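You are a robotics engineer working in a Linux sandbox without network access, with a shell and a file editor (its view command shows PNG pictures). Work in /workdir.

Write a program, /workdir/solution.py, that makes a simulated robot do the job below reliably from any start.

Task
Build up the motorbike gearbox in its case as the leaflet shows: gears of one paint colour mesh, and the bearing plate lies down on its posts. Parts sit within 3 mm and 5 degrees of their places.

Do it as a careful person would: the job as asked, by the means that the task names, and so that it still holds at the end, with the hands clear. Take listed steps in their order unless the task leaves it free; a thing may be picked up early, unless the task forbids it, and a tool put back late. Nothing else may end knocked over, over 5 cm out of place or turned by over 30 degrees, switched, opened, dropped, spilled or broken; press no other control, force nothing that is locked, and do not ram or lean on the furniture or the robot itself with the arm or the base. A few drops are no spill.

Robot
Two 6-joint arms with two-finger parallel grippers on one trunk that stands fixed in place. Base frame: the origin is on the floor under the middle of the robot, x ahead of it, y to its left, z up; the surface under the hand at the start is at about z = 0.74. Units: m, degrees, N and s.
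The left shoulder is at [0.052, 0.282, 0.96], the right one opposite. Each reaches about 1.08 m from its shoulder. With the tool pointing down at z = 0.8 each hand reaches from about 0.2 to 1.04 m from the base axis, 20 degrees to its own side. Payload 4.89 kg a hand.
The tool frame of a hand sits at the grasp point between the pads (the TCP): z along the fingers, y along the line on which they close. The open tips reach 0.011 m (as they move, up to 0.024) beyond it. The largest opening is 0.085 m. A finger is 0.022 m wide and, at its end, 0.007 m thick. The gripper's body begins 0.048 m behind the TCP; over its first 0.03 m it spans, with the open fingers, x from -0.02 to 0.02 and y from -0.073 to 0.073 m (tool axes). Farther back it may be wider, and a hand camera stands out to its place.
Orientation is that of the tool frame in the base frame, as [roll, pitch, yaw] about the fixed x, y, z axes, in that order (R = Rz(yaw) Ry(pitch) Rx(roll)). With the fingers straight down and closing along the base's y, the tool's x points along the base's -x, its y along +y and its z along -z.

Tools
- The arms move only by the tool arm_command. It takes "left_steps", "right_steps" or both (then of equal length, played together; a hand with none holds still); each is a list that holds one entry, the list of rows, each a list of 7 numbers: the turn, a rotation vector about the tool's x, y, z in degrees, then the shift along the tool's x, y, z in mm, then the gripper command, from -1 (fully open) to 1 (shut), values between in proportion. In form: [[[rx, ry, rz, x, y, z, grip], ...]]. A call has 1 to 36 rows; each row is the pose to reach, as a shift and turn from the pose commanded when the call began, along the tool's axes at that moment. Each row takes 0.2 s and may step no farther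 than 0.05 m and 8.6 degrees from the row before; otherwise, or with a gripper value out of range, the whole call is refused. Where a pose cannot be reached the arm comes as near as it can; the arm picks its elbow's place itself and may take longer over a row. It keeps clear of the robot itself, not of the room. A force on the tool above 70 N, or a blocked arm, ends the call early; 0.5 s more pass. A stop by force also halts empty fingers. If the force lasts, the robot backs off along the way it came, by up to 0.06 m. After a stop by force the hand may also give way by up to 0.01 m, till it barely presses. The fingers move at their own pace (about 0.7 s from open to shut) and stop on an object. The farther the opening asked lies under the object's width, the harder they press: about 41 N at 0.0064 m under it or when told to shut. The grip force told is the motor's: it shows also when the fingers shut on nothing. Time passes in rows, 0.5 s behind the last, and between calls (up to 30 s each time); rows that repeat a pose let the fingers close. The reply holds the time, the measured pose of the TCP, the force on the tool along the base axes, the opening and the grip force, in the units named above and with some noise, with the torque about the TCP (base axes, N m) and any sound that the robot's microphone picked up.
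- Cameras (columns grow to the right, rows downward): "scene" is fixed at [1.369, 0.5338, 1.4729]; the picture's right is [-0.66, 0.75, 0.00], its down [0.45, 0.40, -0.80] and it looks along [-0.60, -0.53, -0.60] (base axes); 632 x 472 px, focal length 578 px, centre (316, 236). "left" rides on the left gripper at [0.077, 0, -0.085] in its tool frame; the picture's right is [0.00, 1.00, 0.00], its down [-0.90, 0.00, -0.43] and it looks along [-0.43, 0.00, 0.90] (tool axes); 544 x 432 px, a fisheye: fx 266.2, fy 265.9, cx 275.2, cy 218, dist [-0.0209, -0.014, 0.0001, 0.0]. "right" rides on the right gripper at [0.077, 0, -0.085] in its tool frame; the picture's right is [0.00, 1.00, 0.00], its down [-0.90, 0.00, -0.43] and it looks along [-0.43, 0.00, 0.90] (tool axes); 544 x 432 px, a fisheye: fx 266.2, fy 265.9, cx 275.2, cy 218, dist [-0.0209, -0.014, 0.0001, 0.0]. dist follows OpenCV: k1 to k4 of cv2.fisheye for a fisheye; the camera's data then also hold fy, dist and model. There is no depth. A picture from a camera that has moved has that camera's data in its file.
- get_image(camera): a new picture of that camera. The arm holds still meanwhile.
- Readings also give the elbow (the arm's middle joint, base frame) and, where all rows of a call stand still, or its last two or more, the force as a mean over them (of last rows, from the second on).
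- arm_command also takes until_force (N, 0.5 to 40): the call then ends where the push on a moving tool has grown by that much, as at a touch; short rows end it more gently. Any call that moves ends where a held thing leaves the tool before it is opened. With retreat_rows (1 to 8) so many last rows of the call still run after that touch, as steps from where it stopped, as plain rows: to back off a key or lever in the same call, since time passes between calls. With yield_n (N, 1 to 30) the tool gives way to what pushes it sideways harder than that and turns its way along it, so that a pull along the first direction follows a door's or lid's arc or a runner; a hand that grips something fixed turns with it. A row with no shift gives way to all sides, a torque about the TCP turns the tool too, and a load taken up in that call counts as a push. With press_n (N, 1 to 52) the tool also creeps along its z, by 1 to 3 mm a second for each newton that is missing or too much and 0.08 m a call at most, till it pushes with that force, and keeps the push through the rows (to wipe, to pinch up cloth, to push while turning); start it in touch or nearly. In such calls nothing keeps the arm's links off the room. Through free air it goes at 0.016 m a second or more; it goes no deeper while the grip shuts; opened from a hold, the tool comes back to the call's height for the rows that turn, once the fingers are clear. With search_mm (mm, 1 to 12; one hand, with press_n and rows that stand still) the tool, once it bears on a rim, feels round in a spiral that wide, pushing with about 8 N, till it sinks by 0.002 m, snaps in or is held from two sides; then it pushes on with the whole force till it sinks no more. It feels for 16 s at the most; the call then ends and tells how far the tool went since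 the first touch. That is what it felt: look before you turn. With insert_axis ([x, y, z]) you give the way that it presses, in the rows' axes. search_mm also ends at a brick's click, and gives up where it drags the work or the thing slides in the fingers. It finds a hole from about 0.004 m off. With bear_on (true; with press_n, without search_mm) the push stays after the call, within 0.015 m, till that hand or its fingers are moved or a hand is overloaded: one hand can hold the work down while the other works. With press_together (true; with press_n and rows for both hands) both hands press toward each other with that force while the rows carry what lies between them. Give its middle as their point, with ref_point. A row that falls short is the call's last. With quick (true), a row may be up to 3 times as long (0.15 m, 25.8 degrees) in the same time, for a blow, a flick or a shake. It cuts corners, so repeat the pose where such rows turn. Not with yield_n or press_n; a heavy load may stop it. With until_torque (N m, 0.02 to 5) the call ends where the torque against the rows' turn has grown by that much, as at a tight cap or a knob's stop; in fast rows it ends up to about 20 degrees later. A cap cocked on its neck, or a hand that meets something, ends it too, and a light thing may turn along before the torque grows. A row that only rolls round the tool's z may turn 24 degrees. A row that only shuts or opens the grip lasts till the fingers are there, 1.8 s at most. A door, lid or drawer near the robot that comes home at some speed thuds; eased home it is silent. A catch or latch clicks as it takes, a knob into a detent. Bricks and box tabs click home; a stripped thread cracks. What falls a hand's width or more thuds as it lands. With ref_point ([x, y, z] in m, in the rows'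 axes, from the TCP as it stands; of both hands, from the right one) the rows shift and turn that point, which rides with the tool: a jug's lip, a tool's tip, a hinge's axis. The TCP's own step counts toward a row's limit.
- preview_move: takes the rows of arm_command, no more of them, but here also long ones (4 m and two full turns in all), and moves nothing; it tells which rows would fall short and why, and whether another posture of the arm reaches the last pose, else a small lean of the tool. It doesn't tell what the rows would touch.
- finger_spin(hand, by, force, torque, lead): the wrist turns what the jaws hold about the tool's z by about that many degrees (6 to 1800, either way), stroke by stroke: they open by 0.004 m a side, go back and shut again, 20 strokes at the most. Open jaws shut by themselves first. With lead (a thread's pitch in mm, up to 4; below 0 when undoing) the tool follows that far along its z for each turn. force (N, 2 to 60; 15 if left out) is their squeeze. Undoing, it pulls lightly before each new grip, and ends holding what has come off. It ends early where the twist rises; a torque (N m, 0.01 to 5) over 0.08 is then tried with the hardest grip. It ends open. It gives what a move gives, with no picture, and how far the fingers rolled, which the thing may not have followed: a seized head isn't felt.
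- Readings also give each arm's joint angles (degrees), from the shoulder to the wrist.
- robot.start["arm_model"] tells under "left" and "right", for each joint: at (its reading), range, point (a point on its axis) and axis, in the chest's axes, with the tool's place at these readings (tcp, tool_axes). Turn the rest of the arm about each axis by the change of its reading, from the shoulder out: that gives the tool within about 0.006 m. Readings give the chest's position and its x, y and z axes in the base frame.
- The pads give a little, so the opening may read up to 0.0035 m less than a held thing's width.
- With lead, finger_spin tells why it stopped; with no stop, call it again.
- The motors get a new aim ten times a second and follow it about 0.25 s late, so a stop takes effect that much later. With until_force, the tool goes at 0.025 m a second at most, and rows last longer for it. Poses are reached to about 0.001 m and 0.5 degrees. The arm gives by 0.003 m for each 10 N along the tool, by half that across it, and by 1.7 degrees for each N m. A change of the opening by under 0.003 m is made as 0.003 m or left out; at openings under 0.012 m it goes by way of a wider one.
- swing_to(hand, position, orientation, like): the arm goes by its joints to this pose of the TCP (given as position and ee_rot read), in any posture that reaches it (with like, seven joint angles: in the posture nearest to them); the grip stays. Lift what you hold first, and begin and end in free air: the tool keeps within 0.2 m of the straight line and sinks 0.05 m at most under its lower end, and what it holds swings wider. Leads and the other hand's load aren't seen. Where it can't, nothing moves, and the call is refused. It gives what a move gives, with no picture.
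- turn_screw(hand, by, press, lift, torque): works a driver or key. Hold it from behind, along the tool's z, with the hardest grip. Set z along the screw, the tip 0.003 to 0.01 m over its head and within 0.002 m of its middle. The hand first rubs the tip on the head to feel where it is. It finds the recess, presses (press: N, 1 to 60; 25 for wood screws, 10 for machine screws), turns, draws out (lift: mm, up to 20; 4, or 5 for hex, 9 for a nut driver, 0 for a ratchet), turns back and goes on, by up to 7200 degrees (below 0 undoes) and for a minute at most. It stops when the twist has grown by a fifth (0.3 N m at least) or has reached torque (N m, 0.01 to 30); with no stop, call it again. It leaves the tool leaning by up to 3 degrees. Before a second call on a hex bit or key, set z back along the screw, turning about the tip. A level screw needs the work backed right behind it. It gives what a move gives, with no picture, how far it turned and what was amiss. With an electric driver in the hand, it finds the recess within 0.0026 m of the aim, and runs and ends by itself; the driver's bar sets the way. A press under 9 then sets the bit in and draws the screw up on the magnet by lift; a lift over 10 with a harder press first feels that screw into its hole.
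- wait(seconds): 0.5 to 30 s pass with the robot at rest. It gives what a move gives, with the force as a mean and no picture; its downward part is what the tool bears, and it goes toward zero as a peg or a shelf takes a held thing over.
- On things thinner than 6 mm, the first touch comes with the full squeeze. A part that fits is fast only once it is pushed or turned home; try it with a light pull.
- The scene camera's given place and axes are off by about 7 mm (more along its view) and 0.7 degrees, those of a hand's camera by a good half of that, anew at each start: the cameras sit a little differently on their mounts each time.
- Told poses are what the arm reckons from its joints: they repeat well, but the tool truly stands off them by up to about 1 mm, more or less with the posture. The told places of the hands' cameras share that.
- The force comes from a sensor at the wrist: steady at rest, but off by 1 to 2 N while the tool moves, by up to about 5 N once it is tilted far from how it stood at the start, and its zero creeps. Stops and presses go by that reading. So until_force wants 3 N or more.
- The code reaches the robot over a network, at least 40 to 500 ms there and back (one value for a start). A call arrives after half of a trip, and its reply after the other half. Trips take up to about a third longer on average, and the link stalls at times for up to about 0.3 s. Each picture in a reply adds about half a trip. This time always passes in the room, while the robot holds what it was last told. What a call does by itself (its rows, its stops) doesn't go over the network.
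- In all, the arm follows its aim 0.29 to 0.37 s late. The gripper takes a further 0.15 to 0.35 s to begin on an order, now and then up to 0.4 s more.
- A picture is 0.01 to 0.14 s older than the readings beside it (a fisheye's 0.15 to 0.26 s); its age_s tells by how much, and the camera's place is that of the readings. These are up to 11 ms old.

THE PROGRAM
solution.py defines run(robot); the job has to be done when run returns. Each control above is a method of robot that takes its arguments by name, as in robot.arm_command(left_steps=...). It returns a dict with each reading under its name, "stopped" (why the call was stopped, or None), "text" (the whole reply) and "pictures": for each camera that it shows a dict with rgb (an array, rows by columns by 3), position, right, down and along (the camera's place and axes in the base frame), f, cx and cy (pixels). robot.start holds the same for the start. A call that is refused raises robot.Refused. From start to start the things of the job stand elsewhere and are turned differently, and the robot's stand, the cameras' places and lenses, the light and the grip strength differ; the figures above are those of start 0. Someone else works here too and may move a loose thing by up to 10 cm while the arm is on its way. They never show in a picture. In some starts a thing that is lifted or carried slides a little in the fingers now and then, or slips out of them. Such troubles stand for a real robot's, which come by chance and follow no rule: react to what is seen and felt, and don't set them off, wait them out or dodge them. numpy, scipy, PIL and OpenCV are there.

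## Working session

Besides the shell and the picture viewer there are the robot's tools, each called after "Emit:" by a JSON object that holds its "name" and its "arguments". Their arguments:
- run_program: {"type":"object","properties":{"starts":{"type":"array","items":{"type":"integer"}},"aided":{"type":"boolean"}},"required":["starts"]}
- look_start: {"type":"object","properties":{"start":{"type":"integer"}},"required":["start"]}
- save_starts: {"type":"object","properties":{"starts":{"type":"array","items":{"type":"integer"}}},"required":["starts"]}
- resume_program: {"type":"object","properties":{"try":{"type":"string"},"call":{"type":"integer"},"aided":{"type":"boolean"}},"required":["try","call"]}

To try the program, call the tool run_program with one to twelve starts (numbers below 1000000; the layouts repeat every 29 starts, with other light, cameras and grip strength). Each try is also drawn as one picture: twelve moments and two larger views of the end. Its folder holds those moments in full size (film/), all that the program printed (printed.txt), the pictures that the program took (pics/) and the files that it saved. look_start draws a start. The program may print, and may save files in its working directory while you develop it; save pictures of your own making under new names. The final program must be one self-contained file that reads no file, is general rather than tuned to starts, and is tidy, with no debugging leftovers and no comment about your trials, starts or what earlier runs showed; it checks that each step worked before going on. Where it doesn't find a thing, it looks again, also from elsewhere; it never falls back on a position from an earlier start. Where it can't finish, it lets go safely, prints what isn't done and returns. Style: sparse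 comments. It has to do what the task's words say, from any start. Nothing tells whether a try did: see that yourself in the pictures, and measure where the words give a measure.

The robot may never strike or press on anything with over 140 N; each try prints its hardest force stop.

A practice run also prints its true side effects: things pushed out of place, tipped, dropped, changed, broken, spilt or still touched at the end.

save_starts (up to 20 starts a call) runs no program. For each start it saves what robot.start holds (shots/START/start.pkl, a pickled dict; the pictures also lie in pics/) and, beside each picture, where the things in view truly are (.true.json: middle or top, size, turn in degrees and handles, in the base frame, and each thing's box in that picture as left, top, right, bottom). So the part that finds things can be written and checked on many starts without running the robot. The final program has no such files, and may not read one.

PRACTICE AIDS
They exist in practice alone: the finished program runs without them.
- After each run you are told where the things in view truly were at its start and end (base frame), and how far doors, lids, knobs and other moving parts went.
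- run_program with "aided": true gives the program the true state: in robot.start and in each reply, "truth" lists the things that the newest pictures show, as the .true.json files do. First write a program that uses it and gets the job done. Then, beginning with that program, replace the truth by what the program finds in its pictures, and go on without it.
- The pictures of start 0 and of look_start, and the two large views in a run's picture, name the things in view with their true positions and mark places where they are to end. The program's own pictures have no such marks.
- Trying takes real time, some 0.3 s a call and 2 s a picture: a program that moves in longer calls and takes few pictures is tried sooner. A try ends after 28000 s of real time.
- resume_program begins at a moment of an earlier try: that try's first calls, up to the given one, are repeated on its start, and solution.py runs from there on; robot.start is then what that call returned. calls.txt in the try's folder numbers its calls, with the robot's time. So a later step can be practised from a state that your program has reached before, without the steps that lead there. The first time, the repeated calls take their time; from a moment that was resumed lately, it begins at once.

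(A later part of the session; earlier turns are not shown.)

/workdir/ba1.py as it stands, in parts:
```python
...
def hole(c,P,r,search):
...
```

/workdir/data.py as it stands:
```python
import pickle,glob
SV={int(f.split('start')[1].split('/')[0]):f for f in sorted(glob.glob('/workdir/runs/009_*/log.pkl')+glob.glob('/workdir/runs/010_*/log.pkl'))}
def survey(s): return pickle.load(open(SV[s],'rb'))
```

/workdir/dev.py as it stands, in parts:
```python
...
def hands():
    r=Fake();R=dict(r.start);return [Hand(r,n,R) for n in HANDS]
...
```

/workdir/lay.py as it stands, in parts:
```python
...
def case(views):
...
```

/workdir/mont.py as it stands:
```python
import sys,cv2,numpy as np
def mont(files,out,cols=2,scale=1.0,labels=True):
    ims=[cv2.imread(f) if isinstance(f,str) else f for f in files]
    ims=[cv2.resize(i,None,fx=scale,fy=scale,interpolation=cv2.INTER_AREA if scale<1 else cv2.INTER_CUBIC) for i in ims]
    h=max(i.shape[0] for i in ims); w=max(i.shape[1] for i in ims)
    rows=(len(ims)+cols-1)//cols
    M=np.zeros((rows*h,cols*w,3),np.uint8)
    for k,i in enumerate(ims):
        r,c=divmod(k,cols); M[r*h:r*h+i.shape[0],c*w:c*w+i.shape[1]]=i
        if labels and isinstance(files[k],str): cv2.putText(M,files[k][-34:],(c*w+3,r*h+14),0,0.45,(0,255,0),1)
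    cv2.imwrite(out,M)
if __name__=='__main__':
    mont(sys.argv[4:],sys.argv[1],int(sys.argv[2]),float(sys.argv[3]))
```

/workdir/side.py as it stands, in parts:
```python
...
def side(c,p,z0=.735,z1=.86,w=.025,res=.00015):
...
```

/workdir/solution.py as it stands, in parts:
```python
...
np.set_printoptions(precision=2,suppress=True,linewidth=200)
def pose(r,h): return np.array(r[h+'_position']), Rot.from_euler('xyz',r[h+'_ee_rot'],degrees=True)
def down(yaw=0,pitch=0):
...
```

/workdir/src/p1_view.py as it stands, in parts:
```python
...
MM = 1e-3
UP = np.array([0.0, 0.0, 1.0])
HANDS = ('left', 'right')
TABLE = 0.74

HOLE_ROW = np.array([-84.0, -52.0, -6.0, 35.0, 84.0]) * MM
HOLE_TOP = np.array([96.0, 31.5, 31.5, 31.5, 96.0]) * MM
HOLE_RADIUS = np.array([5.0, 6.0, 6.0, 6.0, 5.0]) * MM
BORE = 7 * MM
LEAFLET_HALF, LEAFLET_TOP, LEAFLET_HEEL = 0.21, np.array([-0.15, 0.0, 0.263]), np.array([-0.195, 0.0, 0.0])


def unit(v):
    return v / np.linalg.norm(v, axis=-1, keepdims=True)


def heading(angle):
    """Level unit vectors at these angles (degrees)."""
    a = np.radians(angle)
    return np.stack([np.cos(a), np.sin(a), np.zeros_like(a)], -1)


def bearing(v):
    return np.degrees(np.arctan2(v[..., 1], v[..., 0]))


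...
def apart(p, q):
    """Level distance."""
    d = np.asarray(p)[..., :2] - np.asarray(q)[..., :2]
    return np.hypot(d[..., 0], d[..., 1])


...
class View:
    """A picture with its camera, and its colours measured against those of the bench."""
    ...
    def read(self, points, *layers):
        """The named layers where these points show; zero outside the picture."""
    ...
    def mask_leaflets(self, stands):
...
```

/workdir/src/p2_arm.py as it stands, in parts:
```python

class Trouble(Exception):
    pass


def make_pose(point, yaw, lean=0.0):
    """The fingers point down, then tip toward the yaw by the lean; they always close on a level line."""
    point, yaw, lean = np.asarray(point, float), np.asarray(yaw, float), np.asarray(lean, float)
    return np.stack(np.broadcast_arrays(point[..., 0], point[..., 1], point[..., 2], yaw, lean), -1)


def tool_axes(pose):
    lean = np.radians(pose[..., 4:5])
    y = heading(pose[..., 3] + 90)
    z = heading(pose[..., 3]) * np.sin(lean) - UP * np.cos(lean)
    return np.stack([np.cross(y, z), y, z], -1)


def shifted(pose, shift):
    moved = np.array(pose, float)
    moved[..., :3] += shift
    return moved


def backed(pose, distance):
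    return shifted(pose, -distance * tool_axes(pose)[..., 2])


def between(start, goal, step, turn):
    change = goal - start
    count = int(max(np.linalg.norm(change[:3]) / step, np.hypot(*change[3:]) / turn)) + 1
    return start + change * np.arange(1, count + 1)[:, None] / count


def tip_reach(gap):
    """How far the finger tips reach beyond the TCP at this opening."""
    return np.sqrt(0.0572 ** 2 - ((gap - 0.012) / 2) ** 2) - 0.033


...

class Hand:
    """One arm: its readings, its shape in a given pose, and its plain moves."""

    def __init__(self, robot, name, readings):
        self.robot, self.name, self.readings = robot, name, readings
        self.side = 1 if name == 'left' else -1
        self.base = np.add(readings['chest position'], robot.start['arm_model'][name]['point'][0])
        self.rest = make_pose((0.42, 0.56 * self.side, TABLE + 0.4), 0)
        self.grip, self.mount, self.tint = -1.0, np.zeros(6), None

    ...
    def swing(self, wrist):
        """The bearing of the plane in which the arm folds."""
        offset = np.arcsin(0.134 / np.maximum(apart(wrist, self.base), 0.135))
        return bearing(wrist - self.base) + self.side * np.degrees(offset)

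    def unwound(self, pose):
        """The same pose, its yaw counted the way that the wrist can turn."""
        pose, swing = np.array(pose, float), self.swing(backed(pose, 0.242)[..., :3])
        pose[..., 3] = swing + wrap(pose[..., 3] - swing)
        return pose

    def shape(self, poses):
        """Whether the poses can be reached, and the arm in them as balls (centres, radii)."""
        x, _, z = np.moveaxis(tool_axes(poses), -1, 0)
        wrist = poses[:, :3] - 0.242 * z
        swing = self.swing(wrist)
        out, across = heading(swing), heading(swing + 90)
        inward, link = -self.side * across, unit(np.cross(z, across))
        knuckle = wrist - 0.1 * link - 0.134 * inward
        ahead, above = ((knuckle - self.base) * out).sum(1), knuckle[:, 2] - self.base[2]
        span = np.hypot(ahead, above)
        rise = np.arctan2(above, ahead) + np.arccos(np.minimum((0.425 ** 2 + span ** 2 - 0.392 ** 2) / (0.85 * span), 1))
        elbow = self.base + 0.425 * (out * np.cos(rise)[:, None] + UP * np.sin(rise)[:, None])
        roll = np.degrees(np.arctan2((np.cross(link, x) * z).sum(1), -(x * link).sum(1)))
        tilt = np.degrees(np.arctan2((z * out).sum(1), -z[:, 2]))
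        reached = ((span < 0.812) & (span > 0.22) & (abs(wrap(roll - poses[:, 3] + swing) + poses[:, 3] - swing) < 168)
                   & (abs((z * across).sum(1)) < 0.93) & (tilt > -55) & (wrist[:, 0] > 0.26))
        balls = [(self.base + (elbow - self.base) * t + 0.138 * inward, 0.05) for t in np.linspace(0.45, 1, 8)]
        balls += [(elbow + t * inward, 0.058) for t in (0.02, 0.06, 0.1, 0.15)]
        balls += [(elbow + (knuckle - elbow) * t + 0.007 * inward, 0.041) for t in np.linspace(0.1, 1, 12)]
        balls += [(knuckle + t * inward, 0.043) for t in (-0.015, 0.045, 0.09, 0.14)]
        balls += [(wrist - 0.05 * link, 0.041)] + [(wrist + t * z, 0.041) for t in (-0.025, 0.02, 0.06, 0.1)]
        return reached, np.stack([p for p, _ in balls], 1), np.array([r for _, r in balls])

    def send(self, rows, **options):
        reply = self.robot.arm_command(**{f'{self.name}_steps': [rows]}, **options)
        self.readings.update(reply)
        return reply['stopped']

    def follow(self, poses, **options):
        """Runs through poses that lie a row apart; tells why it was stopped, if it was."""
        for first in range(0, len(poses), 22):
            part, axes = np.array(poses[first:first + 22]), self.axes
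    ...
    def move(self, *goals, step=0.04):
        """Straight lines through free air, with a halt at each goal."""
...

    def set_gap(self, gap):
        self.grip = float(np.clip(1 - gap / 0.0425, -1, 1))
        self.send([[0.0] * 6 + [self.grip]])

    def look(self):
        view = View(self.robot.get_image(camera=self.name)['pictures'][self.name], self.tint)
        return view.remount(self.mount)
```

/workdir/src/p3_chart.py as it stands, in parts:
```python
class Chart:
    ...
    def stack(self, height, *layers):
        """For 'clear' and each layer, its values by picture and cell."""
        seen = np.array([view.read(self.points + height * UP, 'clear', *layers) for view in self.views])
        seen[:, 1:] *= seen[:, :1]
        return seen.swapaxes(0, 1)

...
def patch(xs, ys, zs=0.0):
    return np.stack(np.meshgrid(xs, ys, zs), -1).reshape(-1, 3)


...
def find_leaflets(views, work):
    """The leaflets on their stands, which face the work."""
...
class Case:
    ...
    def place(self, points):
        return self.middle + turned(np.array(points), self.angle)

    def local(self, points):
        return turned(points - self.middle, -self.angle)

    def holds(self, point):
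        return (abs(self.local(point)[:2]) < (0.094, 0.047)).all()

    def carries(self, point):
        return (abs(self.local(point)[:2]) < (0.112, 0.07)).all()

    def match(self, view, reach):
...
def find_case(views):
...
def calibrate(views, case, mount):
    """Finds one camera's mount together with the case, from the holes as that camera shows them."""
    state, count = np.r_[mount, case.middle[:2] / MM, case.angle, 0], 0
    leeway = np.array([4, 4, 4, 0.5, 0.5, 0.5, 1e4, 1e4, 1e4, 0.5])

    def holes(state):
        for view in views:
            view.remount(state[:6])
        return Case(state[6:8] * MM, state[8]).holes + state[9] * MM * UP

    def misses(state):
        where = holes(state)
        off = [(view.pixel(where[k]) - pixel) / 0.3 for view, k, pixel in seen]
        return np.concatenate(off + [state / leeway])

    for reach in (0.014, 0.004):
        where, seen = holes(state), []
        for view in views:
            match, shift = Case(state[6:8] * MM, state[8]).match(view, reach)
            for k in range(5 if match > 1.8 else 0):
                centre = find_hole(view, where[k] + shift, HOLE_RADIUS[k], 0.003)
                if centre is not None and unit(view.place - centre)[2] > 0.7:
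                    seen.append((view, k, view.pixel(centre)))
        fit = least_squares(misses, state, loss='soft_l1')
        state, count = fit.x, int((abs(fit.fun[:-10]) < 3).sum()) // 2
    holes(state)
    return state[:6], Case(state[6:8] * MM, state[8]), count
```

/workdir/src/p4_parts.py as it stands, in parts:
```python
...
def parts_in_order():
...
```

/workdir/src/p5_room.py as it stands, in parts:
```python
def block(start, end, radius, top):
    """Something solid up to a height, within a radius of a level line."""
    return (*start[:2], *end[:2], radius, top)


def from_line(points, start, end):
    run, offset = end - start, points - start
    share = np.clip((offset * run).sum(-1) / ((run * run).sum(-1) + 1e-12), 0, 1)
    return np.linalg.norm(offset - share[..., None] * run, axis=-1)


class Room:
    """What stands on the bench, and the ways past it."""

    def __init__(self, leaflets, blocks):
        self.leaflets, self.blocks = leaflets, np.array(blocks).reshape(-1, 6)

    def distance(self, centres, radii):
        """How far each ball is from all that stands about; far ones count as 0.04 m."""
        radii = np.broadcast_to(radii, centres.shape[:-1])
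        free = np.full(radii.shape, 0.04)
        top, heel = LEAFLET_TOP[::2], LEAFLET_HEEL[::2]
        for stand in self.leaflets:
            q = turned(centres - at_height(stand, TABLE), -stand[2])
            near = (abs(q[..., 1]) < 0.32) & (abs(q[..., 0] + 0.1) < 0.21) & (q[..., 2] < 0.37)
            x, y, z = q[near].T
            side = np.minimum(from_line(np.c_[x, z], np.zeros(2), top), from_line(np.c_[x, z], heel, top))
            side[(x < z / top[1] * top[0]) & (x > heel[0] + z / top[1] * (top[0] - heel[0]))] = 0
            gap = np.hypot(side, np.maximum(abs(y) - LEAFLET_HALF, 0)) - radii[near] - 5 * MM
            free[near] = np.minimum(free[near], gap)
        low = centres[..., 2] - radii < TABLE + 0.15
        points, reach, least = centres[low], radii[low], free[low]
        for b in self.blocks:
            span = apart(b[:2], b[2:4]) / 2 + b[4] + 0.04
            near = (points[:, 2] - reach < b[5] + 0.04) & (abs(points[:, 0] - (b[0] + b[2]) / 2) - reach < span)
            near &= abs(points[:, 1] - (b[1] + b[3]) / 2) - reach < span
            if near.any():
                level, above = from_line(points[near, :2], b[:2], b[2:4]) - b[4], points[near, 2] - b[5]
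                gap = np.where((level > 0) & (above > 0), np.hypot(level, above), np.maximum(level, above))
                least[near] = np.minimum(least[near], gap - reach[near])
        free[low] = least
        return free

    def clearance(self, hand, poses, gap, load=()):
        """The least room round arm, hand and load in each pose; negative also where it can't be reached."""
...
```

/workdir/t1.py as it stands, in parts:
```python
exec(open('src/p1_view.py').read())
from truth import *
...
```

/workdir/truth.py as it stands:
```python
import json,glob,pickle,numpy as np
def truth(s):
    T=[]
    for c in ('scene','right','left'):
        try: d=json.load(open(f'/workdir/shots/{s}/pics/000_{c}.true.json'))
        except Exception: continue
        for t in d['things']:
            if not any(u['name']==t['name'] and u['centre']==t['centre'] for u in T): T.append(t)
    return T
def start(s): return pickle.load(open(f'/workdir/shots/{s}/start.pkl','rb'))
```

```bash
cd /workdir && python3 - <<'E'
import re
def sub(f,a,b):
    s=open(f).read(); assert s.count(a)==1,(f,a,s.count(a)); open(f,'w').write(s.replace(a,b))
f='src/p1_view.py'
sub(f,"BORE = 7 * MM\n","BORE = 7 * MM\nSHAFT_TOP = TABLE + 0.11\n")
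sub(f,"TABLE = 0.74\n","TABLE = 0.74\nOPEN = 0.085\n")
f='src/p2_arm.py'
sub(f,"""class Trouble(Exception):
    pass
""","""class Trouble(Exception):
    pass


class Slipped(Trouble):
    pass
""")
sub(f,"""class Hand:
""",'''def pinch(point, yaw, lean, gap, aside):
    """Poses that bring the edge of the finger tips to a point, so far aside from that edge's middle."""
    poses = make_pose(point, yaw, lean)
    return shifted(backed(poses, tip_reach(gap)), -tool_axes(poses)[..., 0] * np.asarray(aside)[..., None])


class Hold:
    """How a part sits in the fingers."""

    def __init__(self, part, pose, gap):
        axes, balls = tool_axes(pose), part.balls()
        self.part, self.pose, self.gap, self.angle = part, pose, gap, bearing(part.axis)
        self.centre = (part.centre - pose[:3]) @ axes * (1, 0, 1)
        self.axis = unit(part.axis @ axes * (1, 0, 1))
        self.balls = np.c_[(balls[:, :3] - pose[:3]) @ axes, balls[:, 3]]
        self.upright_lean = pose[4] + 90 * np.sign(part.axis @ heading(pose[3])) * part.lying

    def poses(self, centre, yaw, lean):
        """Poses that bring the part's centre to a point."""
        poses = make_pose(centre, yaw, lean)
        return shifted(poses, -tool_axes(poses) @ self.centre)

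    def placed(self, pose):
        """The part's centre and axis in a pose."""
        return pose[:3] + tool_axes(pose) @ self.centre, np.round(tool_axes(pose) @ self.axis, 9)


class Hand:
''')
sub(f,"self.grip, self.mount, self.tint = -1.0, np.zeros(6), None","self.grip, self.hold = -1.0, None\n        self.mount, self.tint, self.case = np.zeros(6), None, None")
sub(f,"& (tilt > -55) & (wrist[:, 0] > 0.26))","& (tilt > -55) & (wrist[:, 0] > 0.26)\n                   & (np.minimum(wrist[:, 1] * self.side, poses[:, 1] * self.side) > -0.34))")
sub(f,"""        self.readings.update(reply)
""","""        self.readings.update(reply)
        if self.hold and abs(self.gap - self.hold.gap) > 3 * MM:
            part, self.hold = self.hold.part, None
            part.last_seen = self.position
            raise Slipped(f'the {part.name} slipped out of the fingers')
""")
sub(f,"""    def set_gap(self, gap):
""",'''    def probe(self, *goals, force=5.0):
        """Creeps through the goals; tells whether it met something."""
        legs = [between(start, goal, 5 * MM, 3.0) for start, goal in zip((self.pose, *goals), goals)]
        return bool(self.follow(np.vstack(legs), until_force=force))

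    def press(self, force, rows, **options):
        """Pushes along the fingers, eases off, and tells the pose that it came to."""
        self.send([[0.0] * 6 + [self.grip]] * rows, press_n=force, **options)
        pose = self.pose
        self.send([[0.0] * 5 + [-0.3 * force, self.grip]] * 2)
        return pose

    def release(self, width):
        self.hold = None
        self.set_gap(width + 10 * MM)

    def set_gap(self, gap):
''')
f='src/p3_chart.py'
sub(f,'''    def holds(self, point):
        return (abs(self.local(point)[:2]) < (0.094, 0.047)).all()

    def carries(self, point):
        return (abs(self.local(point)[:2]) < (0.112, 0.07)).all()
''','''    def holds(self, points):
        return (abs(self.local(points)[..., :2] - (0.004, 0)) < (0.104, 0.052)).all(-1)

    def floors(self, point):
        """The heights over the bench at which something may stand there."""
        beyond = (abs(self.local(point)[:2] - (0.004, 0)) - (0.112, 0.066)).max()
        return [12 * MM] if self.holds(point) else [6 * MM] * int(beyond < 0.004) + [0.0] * int(beyond > -0.002)

    def blocks(self):
        corners = self.place([(-0.097, -0.049, 0), (0.105, -0.049, 0), (0.105, 0.049, 0), (-0.097, 0.049, 0)])
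        walls = [block(corners[k - 1], corners[k], 2 * MM, TABLE + 0.026) for k in range(4)]
        return walls + [block(hole, hole, radius * MM, hole[2]) for hole, radius in zip(self.holes, (10, 17, 17, 17, 10))]
''')
sub(f,"for reach in (0.014, 0.004):","for reach in (0.025, 0.004):")
f='src/p5_room.py'
sub(f,'''class Room:
    """What stands on the bench, and the ways past it."""

    def __init__(self, leaflets, blocks):
        self.leaflets, self.blocks = leaflets, np.array(blocks).reshape(-1, 6)
''','''def covered(points, blocks, margin):
    inside = np.zeros(points.shape[:-1], bool)
    for b in blocks:
        inside |= from_line(points[..., :2], b[:2], b[2:4]) < b[4] + margin
    return inside


class Clutter:
    """Whatever else stands about: the places, level by level, through which no picture shows the bench."""
    LEVELS = np.array([0.0, 0.015, 0.03, 0.06, 0.1, 0.15])

    def __init__(self, chart, case):
        self.chart, solid = chart, []
        for height in self.LEVELS[:-1]:
            clear, bench, green = chart.stack(height, 'bench', 'green')
            solid.append((clear.sum(0) > 2.5) & ((bench + green).max(0) < 0.5))
        self.solid = np.logical_and.accumulate(solid) & ~ndimage.binary_dilation(case.holds(chart.points), iterations=5)
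        self.forget([])

    def forget(self, blocks):
        self.solid &= ~covered(self.chart.points, blocks, 0.01)
        self.solid[:, 0, 0] = True
        self.reach = np.array([ndimage.distance_transform_edt(~level) - 1 for level in self.solid]) * self.chart.step

    def distance(self, points):
        cells = np.int32(np.round((points[:, :2] - self.chart.points[0, 0, :2]) / self.chart.step))
        inside = np.clip(cells, 0, np.subtract(self.solid.shape[1:], 1))
        level = self.reach[:, inside[:, 0], inside[:, 1]] + apart(cells, inside) * self.chart.step
        return np.hypot(np.maximum(level, 0), np.maximum(points[:, 2] - TABLE - self.LEVELS[1:, None], 0)).min(0)


class Room:
    """What stands on the bench, and the ways past it."""

    def __init__(self, leaflets, blocks, clutter):
        self.leaflets, self.blocks, self.clutter = leaflets, blocks, clutter

    def way_out(self, part, poses):
        """From poses that hold a part: up till it is free, then back along the fingers."""
        tops = [b[5] - part.centre[2] + part.height / 2 for b in self.blocks if covered(part.centre, [b], 0)]
        lifted = shifted(poses, (max(tops, default=0) + 8 * MM) * UP)
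        return poses, lifted, backed(lifted, 0.03)
''')
sub(f,"    return (*start[:2], *end[:2], radius, top)","    return np.array([*start[:2], *end[:2], radius, top])")
sub(f,"""        low = centres[..., 2] - radii < TABLE + 0.15
        points, reach, least = centres[low], radii[low], free[low]
""","""        low = centres[..., 2] - radii < TABLE + 0.18
        points, reach, least = centres[low], radii[low], free[low]
        if self.clutter:
            least = np.minimum(least, self.clutter.distance(points) - reach)
""")
E
cat > src/p6_job.py <<'E'

class Job:
    """Looks over the bench, then fits the parts one by one."""

    def __init__(self, robot):
        readings = dict(robot.start)
        self.robot, self.hands = robot, [Hand(robot, name, readings) for name in HANDS]
        self.hand, self.parts = self.hands[0], parts_in_order()
        self.case, self.clutter, self.leaflets, self.fixed = None, None, [], []

    def room(self, without=None):
        loose = [part.block() for part in self.parts if part.centre is not None and part is not without]
        return Room(self.leaflets, self.fixed + loose, self.clutter)

    def go(self, hand, goal):
        """Brings a hand to a pose, the other one out of the way first."""
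        if hand is not self.hand:
            self.go(self.hand, self.hand.rest)
            self.hand = hand
        route = self.room().route(hand, hand.pose, goal, hand.gap, hand.hold.balls if hand.hold else ())
        if route is None:
            raise Trouble(f'the {hand.name} arm finds no free way')
        hand.move(*route)

    def viewpoint(self, hand, point, distance, yaw):
        """(cost, pose) of the free pose that looks at a point most nearly from this distance and side."""
        turn, lean, farther = patch(np.arange(-180, 180, 15), np.arange(-50, 21, 10), (0, 0.03, 0.08)).T
        poses = hand.unwound(backed(make_pose(point, yaw + turn, lean), distance + farther))
        cost = abs(turn) / 60 + abs(lean) / 25 + farther / 0.035
        cost[self.room().clearance(hand, poses, OPEN) < 0.015] = np.inf
        return cost.min(), poses[cost.argmin()]

    def look_at(self, hand, point, distance, yaws):
        views = []
        for yaw in yaws:
            cost, pose = self.viewpoint(hand, point, distance, yaw)
            if np.isfinite(cost):
                self.go(hand, pose)
                if hand.grip > -1:
                    hand.set_gap(OPEN)
                views.append(hand.look().mask_leaflets(self.leaflets if self.clutter else []))
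        return views

    def survey(self):
        """Finds the case and the leaflets from high up; gives each hand's pictures."""
        views = {hand: [View(self.robot.start['pictures'][hand.name])] for hand in self.hands}
        for hand in self.hands:
            hand.move(shifted(hand.pose, 0.06 * UP), hand.rest)
        for turn in (0, 40):
            for hand in self.hands:
                for x, y, yaw, lean in SURVEY:
                    hand.move(make_pose((x, y * hand.side, TABLE + 0.345), (yaw + turn * (not lean)) * hand.side, lean))
                    views[hand].append(hand.look())
                hand.move(hand.rest)
                hand.tint = np.median([view.tint for view in views[hand]], 0)
            self.case = find_case(sum(views.values(), []))
            if self.case:
                self.leaflets = find_leaflets(sum(views.values(), []), self.case.middle)
                return views
        raise Trouble('the case was not found')

    def measure_case(self, views):
        """Each hand measures the case for itself, and with it how its camera sits."""
        self.fixed = [block(self.case.middle, self.case.middle, 1.0, SHAFT_TOP)]
        for hand in self.hands:
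            for distance in (0.1, 0.13):
                yaws = hand.swing(self.case.middle) + np.array([-135, -70, 0, 70, 135])
                views[hand] += self.look_at(hand, self.case.middle + 0.06 * UP, distance, yaws)
                hand.mount, hand.case, holes_seen = calibrate(views[hand], self.case, np.zeros(6))
                if holes_seen >= 18:
                    break
            else:
                raise Trouble(f'the {hand.name} camera could not measure the case')
            self.case = hand.case
        self.fixed = self.case.blocks()
E
cat > src/x_cal.py <<'E'

import pickle
SURVEY = ((0.38, 0.22, 0, 0), (0.62, 0.08, 0, 0), (0.84, 0.14, 0, 10), (0.8, 0.36, -150, 0), (0.55, 0.45, -90, 0))
def run(robot):
    j=Job(robot); V=j.survey(); c0=j.case
    try:
        j.measure_case(V)
        print(np.round([*(j.case.middle-c0.middle)[:2]*1e3,*(j.hands[0].case.middle-j.case.middle)[:2]*1e3,j.hands[0].case.angle-j.case.angle],1),[len(v) for v in V.values()])
    finally: pickle.dump(dict(views=[(h.name,v.picture) for h in V for v in V[h]],mount={h.name:h.mount for h in j.hands},case=(j.case.middle,j.case.angle),leaf=j.leaflets),open('log.pkl','wb'))
E
cat src/p*.py src/x_cal.py > solution.py; python3 -c "import solution"
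```

```text
(no output)
```

Emit:
{"name": "run_program", "arguments": {"starts": [5,11], "aided": true}}

```text
start 5: the program crashed; ended at 47 s after 26 calls; force stops 0; side effects: none; picture: runs/015_start5/film.png
truly, at the start (base frame, m): input shaft middle [0.718, 0.231, 0.795], turned 83.0 degrees; output shaft middle [0.773, 0.224, 0.795], turned 83.0 degrees; selector drum middle [0.623, 0.227, 0.789], turned 144.0 degrees; first input gear middle [0.605, 0.006, 0.746], turned -39.0 degrees; first output gear middle [0.676, -0.123, 0.746], turned 168.0 degrees; second input gear middle [0.918, 0.019, 0.746], turned -72.0 degrees; second output gear middle [0.771, -0.213, 0.746], turned 161.0 degrees; third input gear middle [0.596, -0.251, 0.746], turned -116.0 degrees; third output gear middle [0.994, -0.022, 0.746], turned 101.0 degrees; fourth input gear middle [0.889, -0.082, 0.746], turned -110.0 degrees; fourth output gear middle [1.017, -0.168, 0.746], turned -166.0 degrees; thrust collar middle [0.973, 0.191, 0.745], turned -96.0 degrees; case dowel middle [0.708, -0.038, 0.759], turned -110.0 degrees; thrust collar middle [0.792, -0.09, 0.745], turned -54.0 degrees; case dowel middle [0.713, 0.113, 0.759], turned 63.0 degrees; bearing plate middle [0.927, 0.349, 0.745], turned 172.0 degrees
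truly, at the end (base frame, m): input shaft middle [0.718, 0.231, 0.795], turned 83.0 degrees; output shaft middle [0.773, 0.224, 0.795], turned 83.0 degrees; selector drum middle [0.623, 0.227, 0.789], turned 144.0 degrees; first input gear middle [0.605, 0.006, 0.746], turned -39.0 degrees; first output gear middle [0.676, -0.123, 0.746], turned 168.0 degrees; second input gear middle [0.918, 0.019, 0.746], turned -72.0 degrees; second output gear middle [0.771, -0.213, 0.746], turned 161.0 degrees; third input gear middle [0.596, -0.251, 0.746], turned -116.0 degrees; third output gear middle [0.994, -0.022, 0.746], turned 101.0 degrees; fourth input gear middle [0.889, -0.082, 0.746], turned -110.0 degrees; fourth output gear middle [1.017, -0.168, 0.746], turned -166.0 degrees; thrust collar middle [0.973, 0.191, 0.745], turned -96.0 degrees; case dowel middle [0.708, -0.038, 0.759], turned -110.0 degrees; thrust collar middle [0.792, -0.09, 0.745], turned -54.0 degrees; case dowel middle [0.713, 0.113, 0.759], turned 63.0 degrees; bearing plate middle [0.927, 0.349, 0.745], turned 172.0 degrees
Traceback (most recent call last):
  File "solution.py", line 1022, in run
    j.measure_case(V)
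    ~~~~~~~~~~~~~~^^^
  File "solution.py", line 1008, in measure_case
    views[hand] += self.look_at(hand, self.case.middle + 0.06 * UP, distance, yaws)
                   ~~~~~~~~~~~~^^^^^^^^^^^^^^^^^^^^^^^^^^^^^^^^^^^^^^^^^^^^^^^^^^^^
  File "solution.py", line 976, in look_at
    cost, pose = self.viewpoint(hand, point, distance, yaw)
                 ~~~~~~~~~~~~~~^^^^^^^^^^^^^^^^^^^^^^^^^^^^
  File "solution.py", line 968, in viewpoint
    poses = hand.unwound(backed(make_pose(point, yaw + turn, lean), distance + farther))
                         ~~~~~~^^^^^^^^^^^^^^^^^^^^^^^^^^^^^^^^^^^^^^^^^^^^^^^^^^^^^^^^
  File "solution.py", line 205, in backed
    return shifted(pose, -distance * tool_axes(pose)[..., 2])
                         ~~~~~~~~~~^~~~~~~~~~~~~~~~~~~~~~~~~
ValueError: operands could not be broadcast together with shapes (576,) (576,3)

start 11: the program crashed; ended at 53 s after 26 calls; force stops 0; side effects: none; picture: runs/015_start11/film.png
truly, at the start (base frame, m): input shaft middle [0.765, 0.102, 0.795], turned 94.0 degrees; output shaft middle [0.82, 0.106, 0.795], turned 94.0 degrees; selector drum middle [0.752, 0.03, 0.795], turned -19.0 degrees; first input gear middle [1.017, -0.197, 0.746], turned 19.0 degrees; first output gear middle [0.906, -0.322, 0.746], turned 154.0 degrees; second input gear middle [0.992, -0.105, 0.746], turned -17.0 degrees; second output gear middle [0.647, -0.397, 0.746], turned -113.0 degrees; third input gear middle [0.742, -0.288, 0.746], turned 28.0 degrees; third output gear middle [1.029, -0.311, 0.746], turned 90.0 degrees; fourth input gear middle [0.697, -0.056, 0.746], turned -132.0 degrees; fourth output gear middle [0.705, -0.216, 0.746], turned 85.0 degrees; thrust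 collar middle [1.039, -0.043, 0.745], turned -139.0 degrees; case dowel middle [0.873, -0.247, 0.753], turned 49.0 degrees; thrust collar middle [0.846, 0.182, 0.745], turned -108.0 degrees; case dowel middle [0.731, 0.154, 0.753], turned -76.0 degrees; bearing plate middle [0.718, 0.282, 0.745], turned 45.0 degrees
truly, at the end (base frame, m): input shaft middle [0.765, 0.102, 0.795], turned 94.0 degrees; output shaft middle [0.82, 0.106, 0.795], turned 94.0 degrees; selector drum middle [0.752, 0.03, 0.795], turned -19.0 degrees; first input gear middle [1.017, -0.197, 0.746], turned 19.0 degrees; first output gear middle [0.906, -0.322, 0.746], turned 154.0 degrees; second input gear middle [0.992, -0.105, 0.746], turned -17.0 degrees; second output gear middle [0.647, -0.397, 0.746], turned -113.0 degrees; third input gear middle [0.742, -0.288, 0.746], turned 28.0 degrees; third output gear middle [1.029, -0.311, 0.746], turned 90.0 degrees; fourth input gear middle [0.697, -0.056, 0.746], turned -132.0 degrees; fourth output gear middle [0.705, -0.216, 0.746], turned 85.0 degrees; thrust collar middle [1.039, -0.043, 0.745], turned -139.0 degrees; case dowel middle [0.873, -0.247, 0.753], turned 49.0 degrees; thrust collar middle [0.846, 0.182, 0.745], turned -108.0 degrees; case dowel middle [0.731, 0.154, 0.753], turned -76.0 degrees; bearing plate middle [0.718, 0.282, 0.745], turned 45.0 degrees
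Traceback (most recent call last):
  File "solution.py", line 1022, in run
    j.measure_case(V)
    ~~~~~~~~~~~~~~^^^
  File "solution.py", line 1008, in measure_case
    views[hand] += self.look_at(hand, self.case.middle + 0.06 * UP, distance, yaws)
                   ~~~~~~~~~~~~^^^^^^^^^^^^^^^^^^^^^^^^^^^^^^^^^^^^^^^^^^^^^^^^^^^^
  File "solution.py", line 976, in look_at
    cost, pose = self.viewpoint(hand, point, distance, yaw)
                 ~~~~~~~~~~~~~~^^^^^^^^^^^^^^^^^^^^^^^^^^^^
  File "solution.py", line 968, in viewpoint
    poses = hand.unwound(backed(make_pose(point, yaw + turn, lean), distance + farther))
                         ~~~~~~^^^^^^^^^^^^^^^^^^^^^^^^^^^^^^^^^^^^^^^^^^^^^^^^^^^^^^^^
  File "solution.py", line 205, in backed
    return shifted(pose, -distance * tool_axes(pose)[..., 2])
                         ~~~~~~~~~~^~~~~~~~~~~~~~~~~~~~~~~~~
ValueError: operands could not be broadcast together with shapes (576,) (576,3)
```

```bash
cd /workdir && cat > ed.py <<'E'
def sub(f,a,b):
    f={'1':'src/p1_view.py','2':'src/p2_arm.py','3':'src/p3_chart.py','4':'src/p4_parts.py','5':'src/p5_room.py','6':'src/p6_job.py'}.get(str(f),f)
    s=open(f).read(); assert s.count(a)==1,(f,a,s.count(a)); open(f,'w').write(s.replace(a,b))
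E
python3 - <<'E'
from ed import *
sub(2,"-distance * tool_axes(pose)[..., 2])","-np.asarray(distance)[..., None] * tool_axes(pose)[..., 2])")
from dev import *
exec(open('src/x_cal.py').read())
class R:
    def __init__(s): s.start=start(5); s.r={k:v for k,v in s.start.items() if k!='pictures'}; s.P={h:[p for n,p in survey(5)[3:] if n==h] for h in HANDS};s.n=0
    def arm_command(s,**k):
        h=[h for h in HANDS if h+'_steps' in k][0];row=np.array(k[h+'_steps'][0]);Q=Rotation.from_euler('xyz',s.r[h+'_ee_rot'],degrees=True)
        s.r[h+'_position']=s.r[h+'_position']+Q.apply(row[-1,3:6])*1e-3;s.r[h+'_ee_rot']=(Q*Rotation.from_rotvec(row[-1,:3],degrees=True)).as_euler('xyz',degrees=True)
        return dict(s.r,stopped=None)
    def get_image(s,camera): s.n+=1;print(camera,Hand(s,camera,s.r).pose) if s.n>10 else 0;return {'pictures':{camera:s.P[camera][s.n%5]}}
t=time.time();run(R());print(time.time()-t)
E
rm log.pkl; cat src/p*.py src/x_cal.py > solution.py
```

```text
Traceback (most recent call last):
  File "<stdin>", line 12, in <module>
  File "<string>", line 5, in run
  File "/workdir/src/p6_job.py", line 51, in survey
    for x, y, yaw, lean in SURVEY:
                           ^^^^^^
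NameError: name 'SURVEY' is not defined
rm: cannot remove 'log.pkl': No such file or directory
```

```bash
cd /workdir && sed -i '/^SURVEY/d' src/x_cal.py && python3 - <<'E'
from ed import *
sub(1,"BORE = 7 * MM\n","BORE = 7 * MM\nSURVEY = ((0.38, 0.22, 0, 0), (0.62, 0.08, 0, 0), (0.84, 0.14, 0, 10), (0.8, 0.36, -150, 0), (0.55, 0.45, -90, 0))\n")
from dev import *
exec(open('src/x_cal.py').read())
class R:
    def __init__(s): s.start=start(5); s.r={k:v for k,v in s.start.items() if k!='pictures'}; s.P={h:[p for n,p in survey(5)[3:] if n==h] for h in HANDS};s.n=0
    def arm_command(s,**k):
        h=[h for h in HANDS if h+'_steps' in k][0];row=np.array(k[h+'_steps'][0]);Q=Rotation.from_euler('xyz',s.r[h+'_ee_rot'],degrees=True)
        s.r[h+'_position']=s.r[h+'_position']+Q.apply(row[-1,3:6])*1e-3;s.r[h+'_ee_rot']=(Q*Rotation.from_rotvec(row[-1,:3],degrees=True)).as_euler('xyz',degrees=True)
        return dict(s.r,stopped=None)
    def get_image(s,camera): s.n+=1;print(camera,Hand(s,camera,s.r).pose) if s.n>10 else 0;return {'pictures':{camera:s.P[camera][s.n%5]}}
t=time.time();run(R());print(time.time()-t)
E
rm log.pkl; cat src/p*.py src/x_cal.py > solution.py
```

```text
left [   0.771    0.054    0.9   -152.585    0.   ]
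left [  0.771   0.054   0.9   -87.585  -0.   ]
left [  0.771   0.054   0.9   -17.585  -0.   ]
left [ 0.771  0.054  0.9   52.415 -0.   ]
left [  0.771   0.054   0.9   117.415   0.   ]
right [   0.771    0.05     0.9   -110.601   -0.   ]
right [  0.771   0.05    0.9   -45.601   0.   ]
right [ 0.771  0.05   0.9   24.399  0.   ]
right [ 0.771  0.05   0.9   94.399 -0.   ]
right [  0.771   0.05    0.9   159.399   0.   ]
[ 2.1 -6.7 -2.5  2.6  0.3] [11, 11]
6.855025291442871
```

Emit:
{"name": "run_program", "arguments": {"starts": [5,11,4,18,21,28], "aided": true}}

```text
start 5: the program ran to its end; ended at 93 s after 48 calls; force stops 0; side effects: none; picture: runs/016_start5/film.png
truly, at the start (base frame, m): input shaft middle [0.718, 0.231, 0.795], turned 83.0 degrees; output shaft middle [0.773, 0.224, 0.795], turned 83.0 degrees; selector drum middle [0.623, 0.227, 0.789], turned 144.0 degrees; first input gear middle [0.605, 0.006, 0.746], turned -39.0 degrees; first output gear middle [0.676, -0.123, 0.746], turned 168.0 degrees; second input gear middle [0.918, 0.019, 0.746], turned -72.0 degrees; second output gear middle [0.771, -0.213, 0.746], turned 161.0 degrees; third input gear middle [0.596, -0.251, 0.746], turned -116.0 degrees; third output gear middle [0.994, -0.022, 0.746], turned 101.0 degrees; fourth input gear middle [0.889, -0.082, 0.746], turned -110.0 degrees; fourth output gear middle [1.017, -0.168, 0.746], turned -166.0 degrees; thrust collar middle [0.973, 0.191, 0.745], turned -96.0 degrees; case dowel middle [0.708, -0.038, 0.759], turned -110.0 degrees; thrust collar middle [0.792, -0.09, 0.745], turned -54.0 degrees; case dowel middle [0.713, 0.113, 0.759], turned 63.0 degrees; bearing plate middle [0.927, 0.349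, 0.745], turned 172.0 degrees
truly, at the end (base frame, m): input shaft middle [0.718, 0.231, 0.795], turned 83.0 degrees; output shaft middle [0.773, 0.224, 0.795], turned 83.0 degrees; selector drum middle [0.623, 0.227, 0.789], turned 144.0 degrees; first input gear middle [0.605, 0.006, 0.746], turned -39.0 degrees; first output gear middle [0.676, -0.123, 0.746], turned 168.0 degrees; second input gear middle [0.918, 0.019, 0.746], turned -72.0 degrees; second output gear middle [0.771, -0.213, 0.746], turned 161.0 degrees; third input gear middle [0.596, -0.251, 0.746], turned -116.0 degrees; third output gear middle [0.994, -0.022, 0.746], turned 101.0 degrees; fourth input gear middle [0.889, -0.082, 0.746], turned -110.0 degrees; fourth output gear middle [1.017, -0.168, 0.746], turned -166.0 degrees; thrust collar middle [0.973, 0.191, 0.745], turned -96.0 degrees; case dowel middle [0.708, -0.038, 0.759], turned -110.0 degrees; thrust collar middle [0.792, -0.09, 0.745], turned -54.0 degrees; case dowel middle [0.713, 0.113, 0.759], turned 63.0 degrees; bearing plate middle [0.927, 0.349, 0.745], turned 172.0 degrees
[ 1.2 -2.5 -0.7 -0.2  0.2] [11, 11]

start 11: the program ran to its end; ended at 106 s after 48 calls; force stops 0; side effects: none; picture: runs/016_start11/film.png
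truly, at the start (base frame, m): input shaft middle [0.765, 0.102, 0.795], turned 94.0 degrees; output shaft middle [0.82, 0.106, 0.795], turned 94.0 degrees; selector drum middle [0.752, 0.03, 0.795], turned -19.0 degrees; first input gear middle [1.017, -0.197, 0.746], turned 19.0 degrees; first output gear middle [0.906, -0.322, 0.746], turned 154.0 degrees; second input gear middle [0.992, -0.105, 0.746], turned -17.0 degrees; second output gear middle [0.647, -0.397, 0.746], turned -113.0 degrees; third input gear middle [0.742, -0.288, 0.746], turned 28.0 degrees; third output gear middle [1.029, -0.311, 0.746], turned 90.0 degrees; fourth input gear middle [0.697, -0.056, 0.746], turned -132.0 degrees; fourth output gear middle [0.705, -0.216, 0.746], turned 85.0 degrees; thrust collar middle [1.039, -0.043, 0.745], turned -139.0 degrees; case dowel middle [0.873, -0.247, 0.753], turned 49.0 degrees; thrust collar middle [0.846, 0.182, 0.745], turned -108.0 degrees; case dowel middle [0.731, 0.154, 0.753], turned -76.0 degrees; bearing plate middle [0.718, 0.282, 0.745], turned 45.0 degrees
truly, at the end (base frame, m): input shaft middle [0.765, 0.102, 0.795], turned 94.0 degrees; output shaft middle [0.82, 0.106, 0.795], turned 94.0 degrees; selector drum middle [0.752, 0.03, 0.795], turned -19.0 degrees; first input gear middle [1.017, -0.197, 0.746], turned 19.0 degrees; first output gear middle [0.906, -0.322, 0.746], turned 154.0 degrees; second input gear middle [0.992, -0.105, 0.746], turned -17.0 degrees; second output gear middle [0.647, -0.397, 0.746], turned -113.0 degrees; third input gear middle [0.742, -0.288, 0.746], turned 28.0 degrees; third output gear middle [1.029, -0.311, 0.746], turned 90.0 degrees; fourth input gear middle [0.697,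 -0.056, 0.746], turned -132.0 degrees; fourth output gear middle [0.705, -0.216, 0.746], turned 85.0 degrees; thrust collar middle [1.039, -0.043, 0.745], turned -139.0 degrees; case dowel middle [0.873, -0.247, 0.753], turned 49.0 degrees; thrust collar middle [0.846, 0.182, 0.745], turned -108.0 degrees; case dowel middle [0.731, 0.154, 0.753], turned -76.0 degrees; bearing plate middle [0.718, 0.282, 0.745], turned 45.0 degrees
[ 2.9 -1.6 -1.  -0.   0.3] [11, 11]

start 4: the program ran to its end; ended at 98 s after 48 calls; force stops 0; side effects: none; picture: runs/016_start4/film.png
truly, at the start (base frame, m): input shaft middle [0.867, -0.127, 0.795], turned -84.0 degrees; output shaft middle [0.813, -0.133, 0.795], turned -84.0 degrees; selector drum middle [0.891, 0.061, 0.755], turned -93.0 degrees; first input gear middle [0.695, 0.247, 0.746], turned 126.0 degrees; first output gear middle [0.831, 0.272, 0.746], turned 127.0 degrees; second input gear middle [0.893, 0.125, 0.746], turned 74.0 degrees; second output gear middle [0.806, 0.169, 0.746], turned 107.0 degrees; third input gear middle [0.604, 0.138, 0.746], turned -12.0 degrees; third output gear middle [0.633, 0.043, 0.746], turned 69.0 degrees; fourth input gear middle [0.528, 0.192, 0.746], turned 167.0 degrees; fourth output gear middle [0.698, 0.183, 0.746], turned 21.0 degrees; thrust collar middle [0.886, -0.057, 0.745], turned 77.0 degrees; case dowel middle [0.545, 0.002, 0.753], turned -156.0 degrees; thrust collar middle [0.658, -0.051, 0.745], turned 59.0 degrees; case dowel middle [0.951, -0.186, 0.753], turned -137.0 degrees; bearing plate middle [0.71, -0.25, 0.745], turned -141.0 degrees
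truly, at the end (base frame, m): input shaft middle [0.867, -0.127, 0.795], turned -84.0 degrees; output shaft middle [0.813, -0.133, 0.795], turned -84.0 degrees; selector drum middle [0.891, 0.061, 0.755], turned -93.0 degrees; first input gear middle [0.695, 0.247, 0.746], turned 126.0 degrees; first output gear middle [0.831, 0.272, 0.746], turned 127.0 degrees; second input gear middle [0.893, 0.125, 0.746], turned 74.0 degrees; second output gear middle [0.806, 0.169, 0.746], turned 107.0 degrees; third input gear middle [0.604, 0.138, 0.746], turned -12.0 degrees; third output gear middle [0.633, 0.043, 0.746], turned 69.0 degrees; fourth input gear middle [0.528, 0.192, 0.746], turned 167.0 degrees; fourth output gear middle [0.698, 0.183, 0.746], turned 21.0 degrees; thrust collar middle [0.886, -0.057, 0.745], turned 77.0 degrees; case dowel middle [0.545, 0.002, 0.753], turned -156.0 degrees; thrust collar middle [0.658, -0.051, 0.745], turned 59.0 degrees; case dowel middle [0.951, -0.186, 0.753], turned -137.0 degrees; bearing plate middle [0.71, -0.25, 0.745], turned -141.0 degrees
[-2.   2.6 -0.1  0.2 -0.1] [11, 11]

start 18: the program ran to its end; ended at 96 s after 48 calls; force stops 0; side effects: none; picture: runs/016_start18/film.png
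truly, at the start (base frame, m): input shaft middle [0.693, 0.106, 0.795], turned 87.0 degrees; output shaft middle [0.748, 0.103, 0.795], turned 87.0 degrees; selector drum middle [0.663, -0.009, 0.789], turned 71.0 degrees; first input gear middle [0.904, -0.361, 0.746], turned 3.0 degrees; first output gear middle [0.874, -0.225, 0.746], turned -2.0 degrees; second input gear middle [0.917, 0.009, 0.746], turned 80.0 degrees; second output gear middle [0.667, -0.085, 0.746], turned -50.0 degrees; third input gear middle [0.774, -0.31, 0.746], turned -80.0 degrees; third output gear middle [0.998, -0.052, 0.746], turned 56.0 degrees; fourth input gear middle [0.732, -0.245, 0.746], turned -98.0 degrees; fourth output gear middle [0.953, -0.224, 0.746], turned -106.0 degrees; thrust collar middle [0.881, 0.24, 0.745], turned -2.0 degrees; case dowel middle [0.872, -0.074, 0.745], turned 92.0 degrees; thrust collar middle [0.928, -0.132, 0.745], turned 59.0 degrees; case dowel middle [0.681, -0.169, 0.753], turned -13.0 degrees; bearing plate middle [0.703, 0.274, 0.745], turned 113.0 degrees
truly, at the end (base frame, m): input shaft middle [0.693, 0.106, 0.795], turned 87.0 degrees; output shaft middle [0.748, 0.103, 0.795], turned 87.0 degrees; selector drum middle [0.663, -0.009, 0.789], turned 71.0 degrees; first input gear middle [0.904, -0.361, 0.746], turned 3.0 degrees; first output gear middle [0.874, -0.225, 0.746], turned -2.0 degrees; second input gear middle [0.917, 0.009, 0.746], turned 80.0 degrees; second output gear middle [0.667, -0.085, 0.746], turned -50.0 degrees; third input gear middle [0.774, -0.31, 0.746], turned -80.0 degrees; third output gear middle [0.998, -0.052, 0.746], turned 56.0 degrees; fourth input gear middle [0.732, -0.245,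 0.746], turned -98.0 degrees; fourth output gear middle [0.953, -0.224, 0.746], turned -106.0 degrees; thrust collar middle [0.881, 0.24, 0.745], turned -2.0 degrees; case dowel middle [0.872, -0.074, 0.745], turned 92.0 degrees; thrust collar middle [0.928, -0.132, 0.745], turned 59.0 degrees; case dowel middle [0.681, -0.169, 0.753], turned -13.0 degrees; bearing plate middle [0.703, 0.274, 0.745], turned 113.0 degrees
[ 1.8  3.5 -0.1  0.2  0.2] [11, 11]

start 21: the program ran to its end; ended at 103 s after 49 calls; force stops 0; side effects: none; picture: runs/016_start21/film.png
truly, at the start (base frame, m): input shaft middle [0.746, 0.017, 0.795], turned 86.0 degrees; output shaft middle [0.801, 0.013, 0.795], turned 86.0 degrees; selector drum middle [0.932, -0.155, 0.789], turned -60.0 degrees; first input gear middle [0.912, -0.277, 0.746], turned -90.0 degrees; first output gear middle [0.731, -0.389, 0.746], turned 65.0 degrees; second input gear middle [0.924, -0.42, 0.746], turned 29.0 degrees; second output gear middle [0.591, -0.446, 0.746], turned 54.0 degrees; third input gear middle [0.634, -0.178, 0.746], turned 162.0 degrees; third output gear middle [1.012, -0.33, 0.746], turned 54.0 degrees; fourth input gear middle [0.681, -0.253, 0.746], turned 26.0 degrees; fourth output gear middle [0.878, -0.346, 0.746], turned 170.0 degrees; thrust collar middle [0.766, -0.319, 0.745], turned -119.0 degrees; case dowel middle [0.907, 0.117, 0.753], turned -62.0 degrees; thrust collar middle [0.712, -0.098, 0.745], turned -11.0 degrees; case dowel middle [1.05, -0.031, 0.753], turned -4.0 degrees; bearing plate middle [0.782, 0.204, 0.745], turned 179.0 degrees
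truly, at the end (base frame, m): input shaft middle [0.746, 0.017, 0.795], turned 86.0 degrees; output shaft middle [0.801, 0.013, 0.795], turned 86.0 degrees; selector drum middle [0.932, -0.155, 0.789], turned -60.0 degrees; first input gear middle [0.912, -0.277, 0.746], turned -90.0 degrees; first output gear middle [0.731, -0.389, 0.746], turned 65.0 degrees; second input gear middle [0.924, -0.42, 0.746], turned 29.0 degrees; second output gear middle [0.591, -0.446, 0.746], turned 54.0 degrees; third input gear middle [0.634, -0.178, 0.746], turned 162.0 degrees; third output gear middle [1.012, -0.33, 0.746], turned 54.0 degrees; fourth input gear middle [0.681, -0.253, 0.746], turned 26.0 degrees; fourth output gear middle [0.878, -0.346, 0.746], turned 170.0 degrees; thrust collar middle [0.766, -0.319, 0.745], turned -119.0 degrees; case dowel middle [0.907, 0.117, 0.753], turned -62.0 degrees; thrust collar middle [0.712, -0.098, 0.745], turned -11.0 degrees; case dowel middle [1.05, -0.031, 0.753], turned -4.0 degrees; bearing plate middle [0.782, 0.204, 0.745], turned 179.0 degrees
[4.1 3.1 0.5 1.1 0.1] [11, 11]

start 28: the program ran to its end; ended at 95 s after 48 calls; force stops 0; side effects: none; picture: runs/016_start28/film.png
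truly, at the start (base frame, m): input shaft middle [0.638, 0.162, 0.795], turned 82.0 degrees; output shaft middle [0.693, 0.155, 0.795], turned 82.0 degrees; selector drum middle [0.835, -0.07, 0.755], turned 86.0 degrees; first input gear middle [0.938, -0.177, 0.746], turned -42.0 degrees; first output gear middle [0.861, -0.179, 0.746], turned 5.0 degrees; second input gear middle [0.775, -0.342, 0.746], turned -111.0 degrees; second output gear middle [0.597, -0.099, 0.746], turned 40.0 degrees; third input gear middle [0.601, -0.003, 0.746], turned 171.0 degrees; third output gear middle [0.705, -0.217, 0.746], turned 71.0 degrees; fourth input gear middle [0.597, -0.214, 0.746], turned 99.0 degrees; fourth output gear middle [0.778, -0.255, 0.746], turned 152.0 degrees; thrust collar middle [0.662, -0.331, 0.745], turned 50.0 degrees; case dowel middle [0.914, -0.117, 0.753], turned 178.0 degrees; thrust collar middle [0.997, 0.069, 0.745], turned -56.0 degrees; case dowel middle [0.571, 0.087, 0.753], turned 142.0 degrees; bearing plate middle [0.843, 0.297, 0.745], turned 142.0 degrees
truly, at the end (base frame, m): input shaft middle [0.638, 0.162, 0.795], turned 82.0 degrees; output shaft middle [0.693, 0.155, 0.795], turned 82.0 degrees; selector drum middle [0.835, -0.07, 0.755], turned 86.0 degrees; first input gear middle [0.938, -0.177, 0.746], turned -42.0 degrees; first output gear middle [0.861, -0.179, 0.746], turned 5.0 degrees; second input gear middle [0.775, -0.342, 0.746], turned -111.0 degrees; second output gear middle [0.597, -0.099, 0.746], turned 40.0 degrees; third input gear middle [0.601, -0.003, 0.746], turned 171.0 degrees; third output gear middle [0.705, -0.217, 0.746], turned 71.0 degrees; fourth input gear middle [0.597, -0.214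, 0.746], turned 99.0 degrees; fourth output gear middle [0.778, -0.255, 0.746], turned 152.0 degrees; thrust collar middle [0.662, -0.331, 0.745], turned 50.0 degrees; case dowel middle [0.914, -0.117, 0.753], turned 178.0 degrees; thrust collar middle [0.997, 0.069, 0.745], turned -56.0 degrees; case dowel middle [0.571, 0.087, 0.753], turned 142.0 degrees; bearing plate middle [0.843, 0.297, 0.745], turned 142.0 degrees
[-1.1  3.9 -0.2 -0.   0. ] [11, 11]
```

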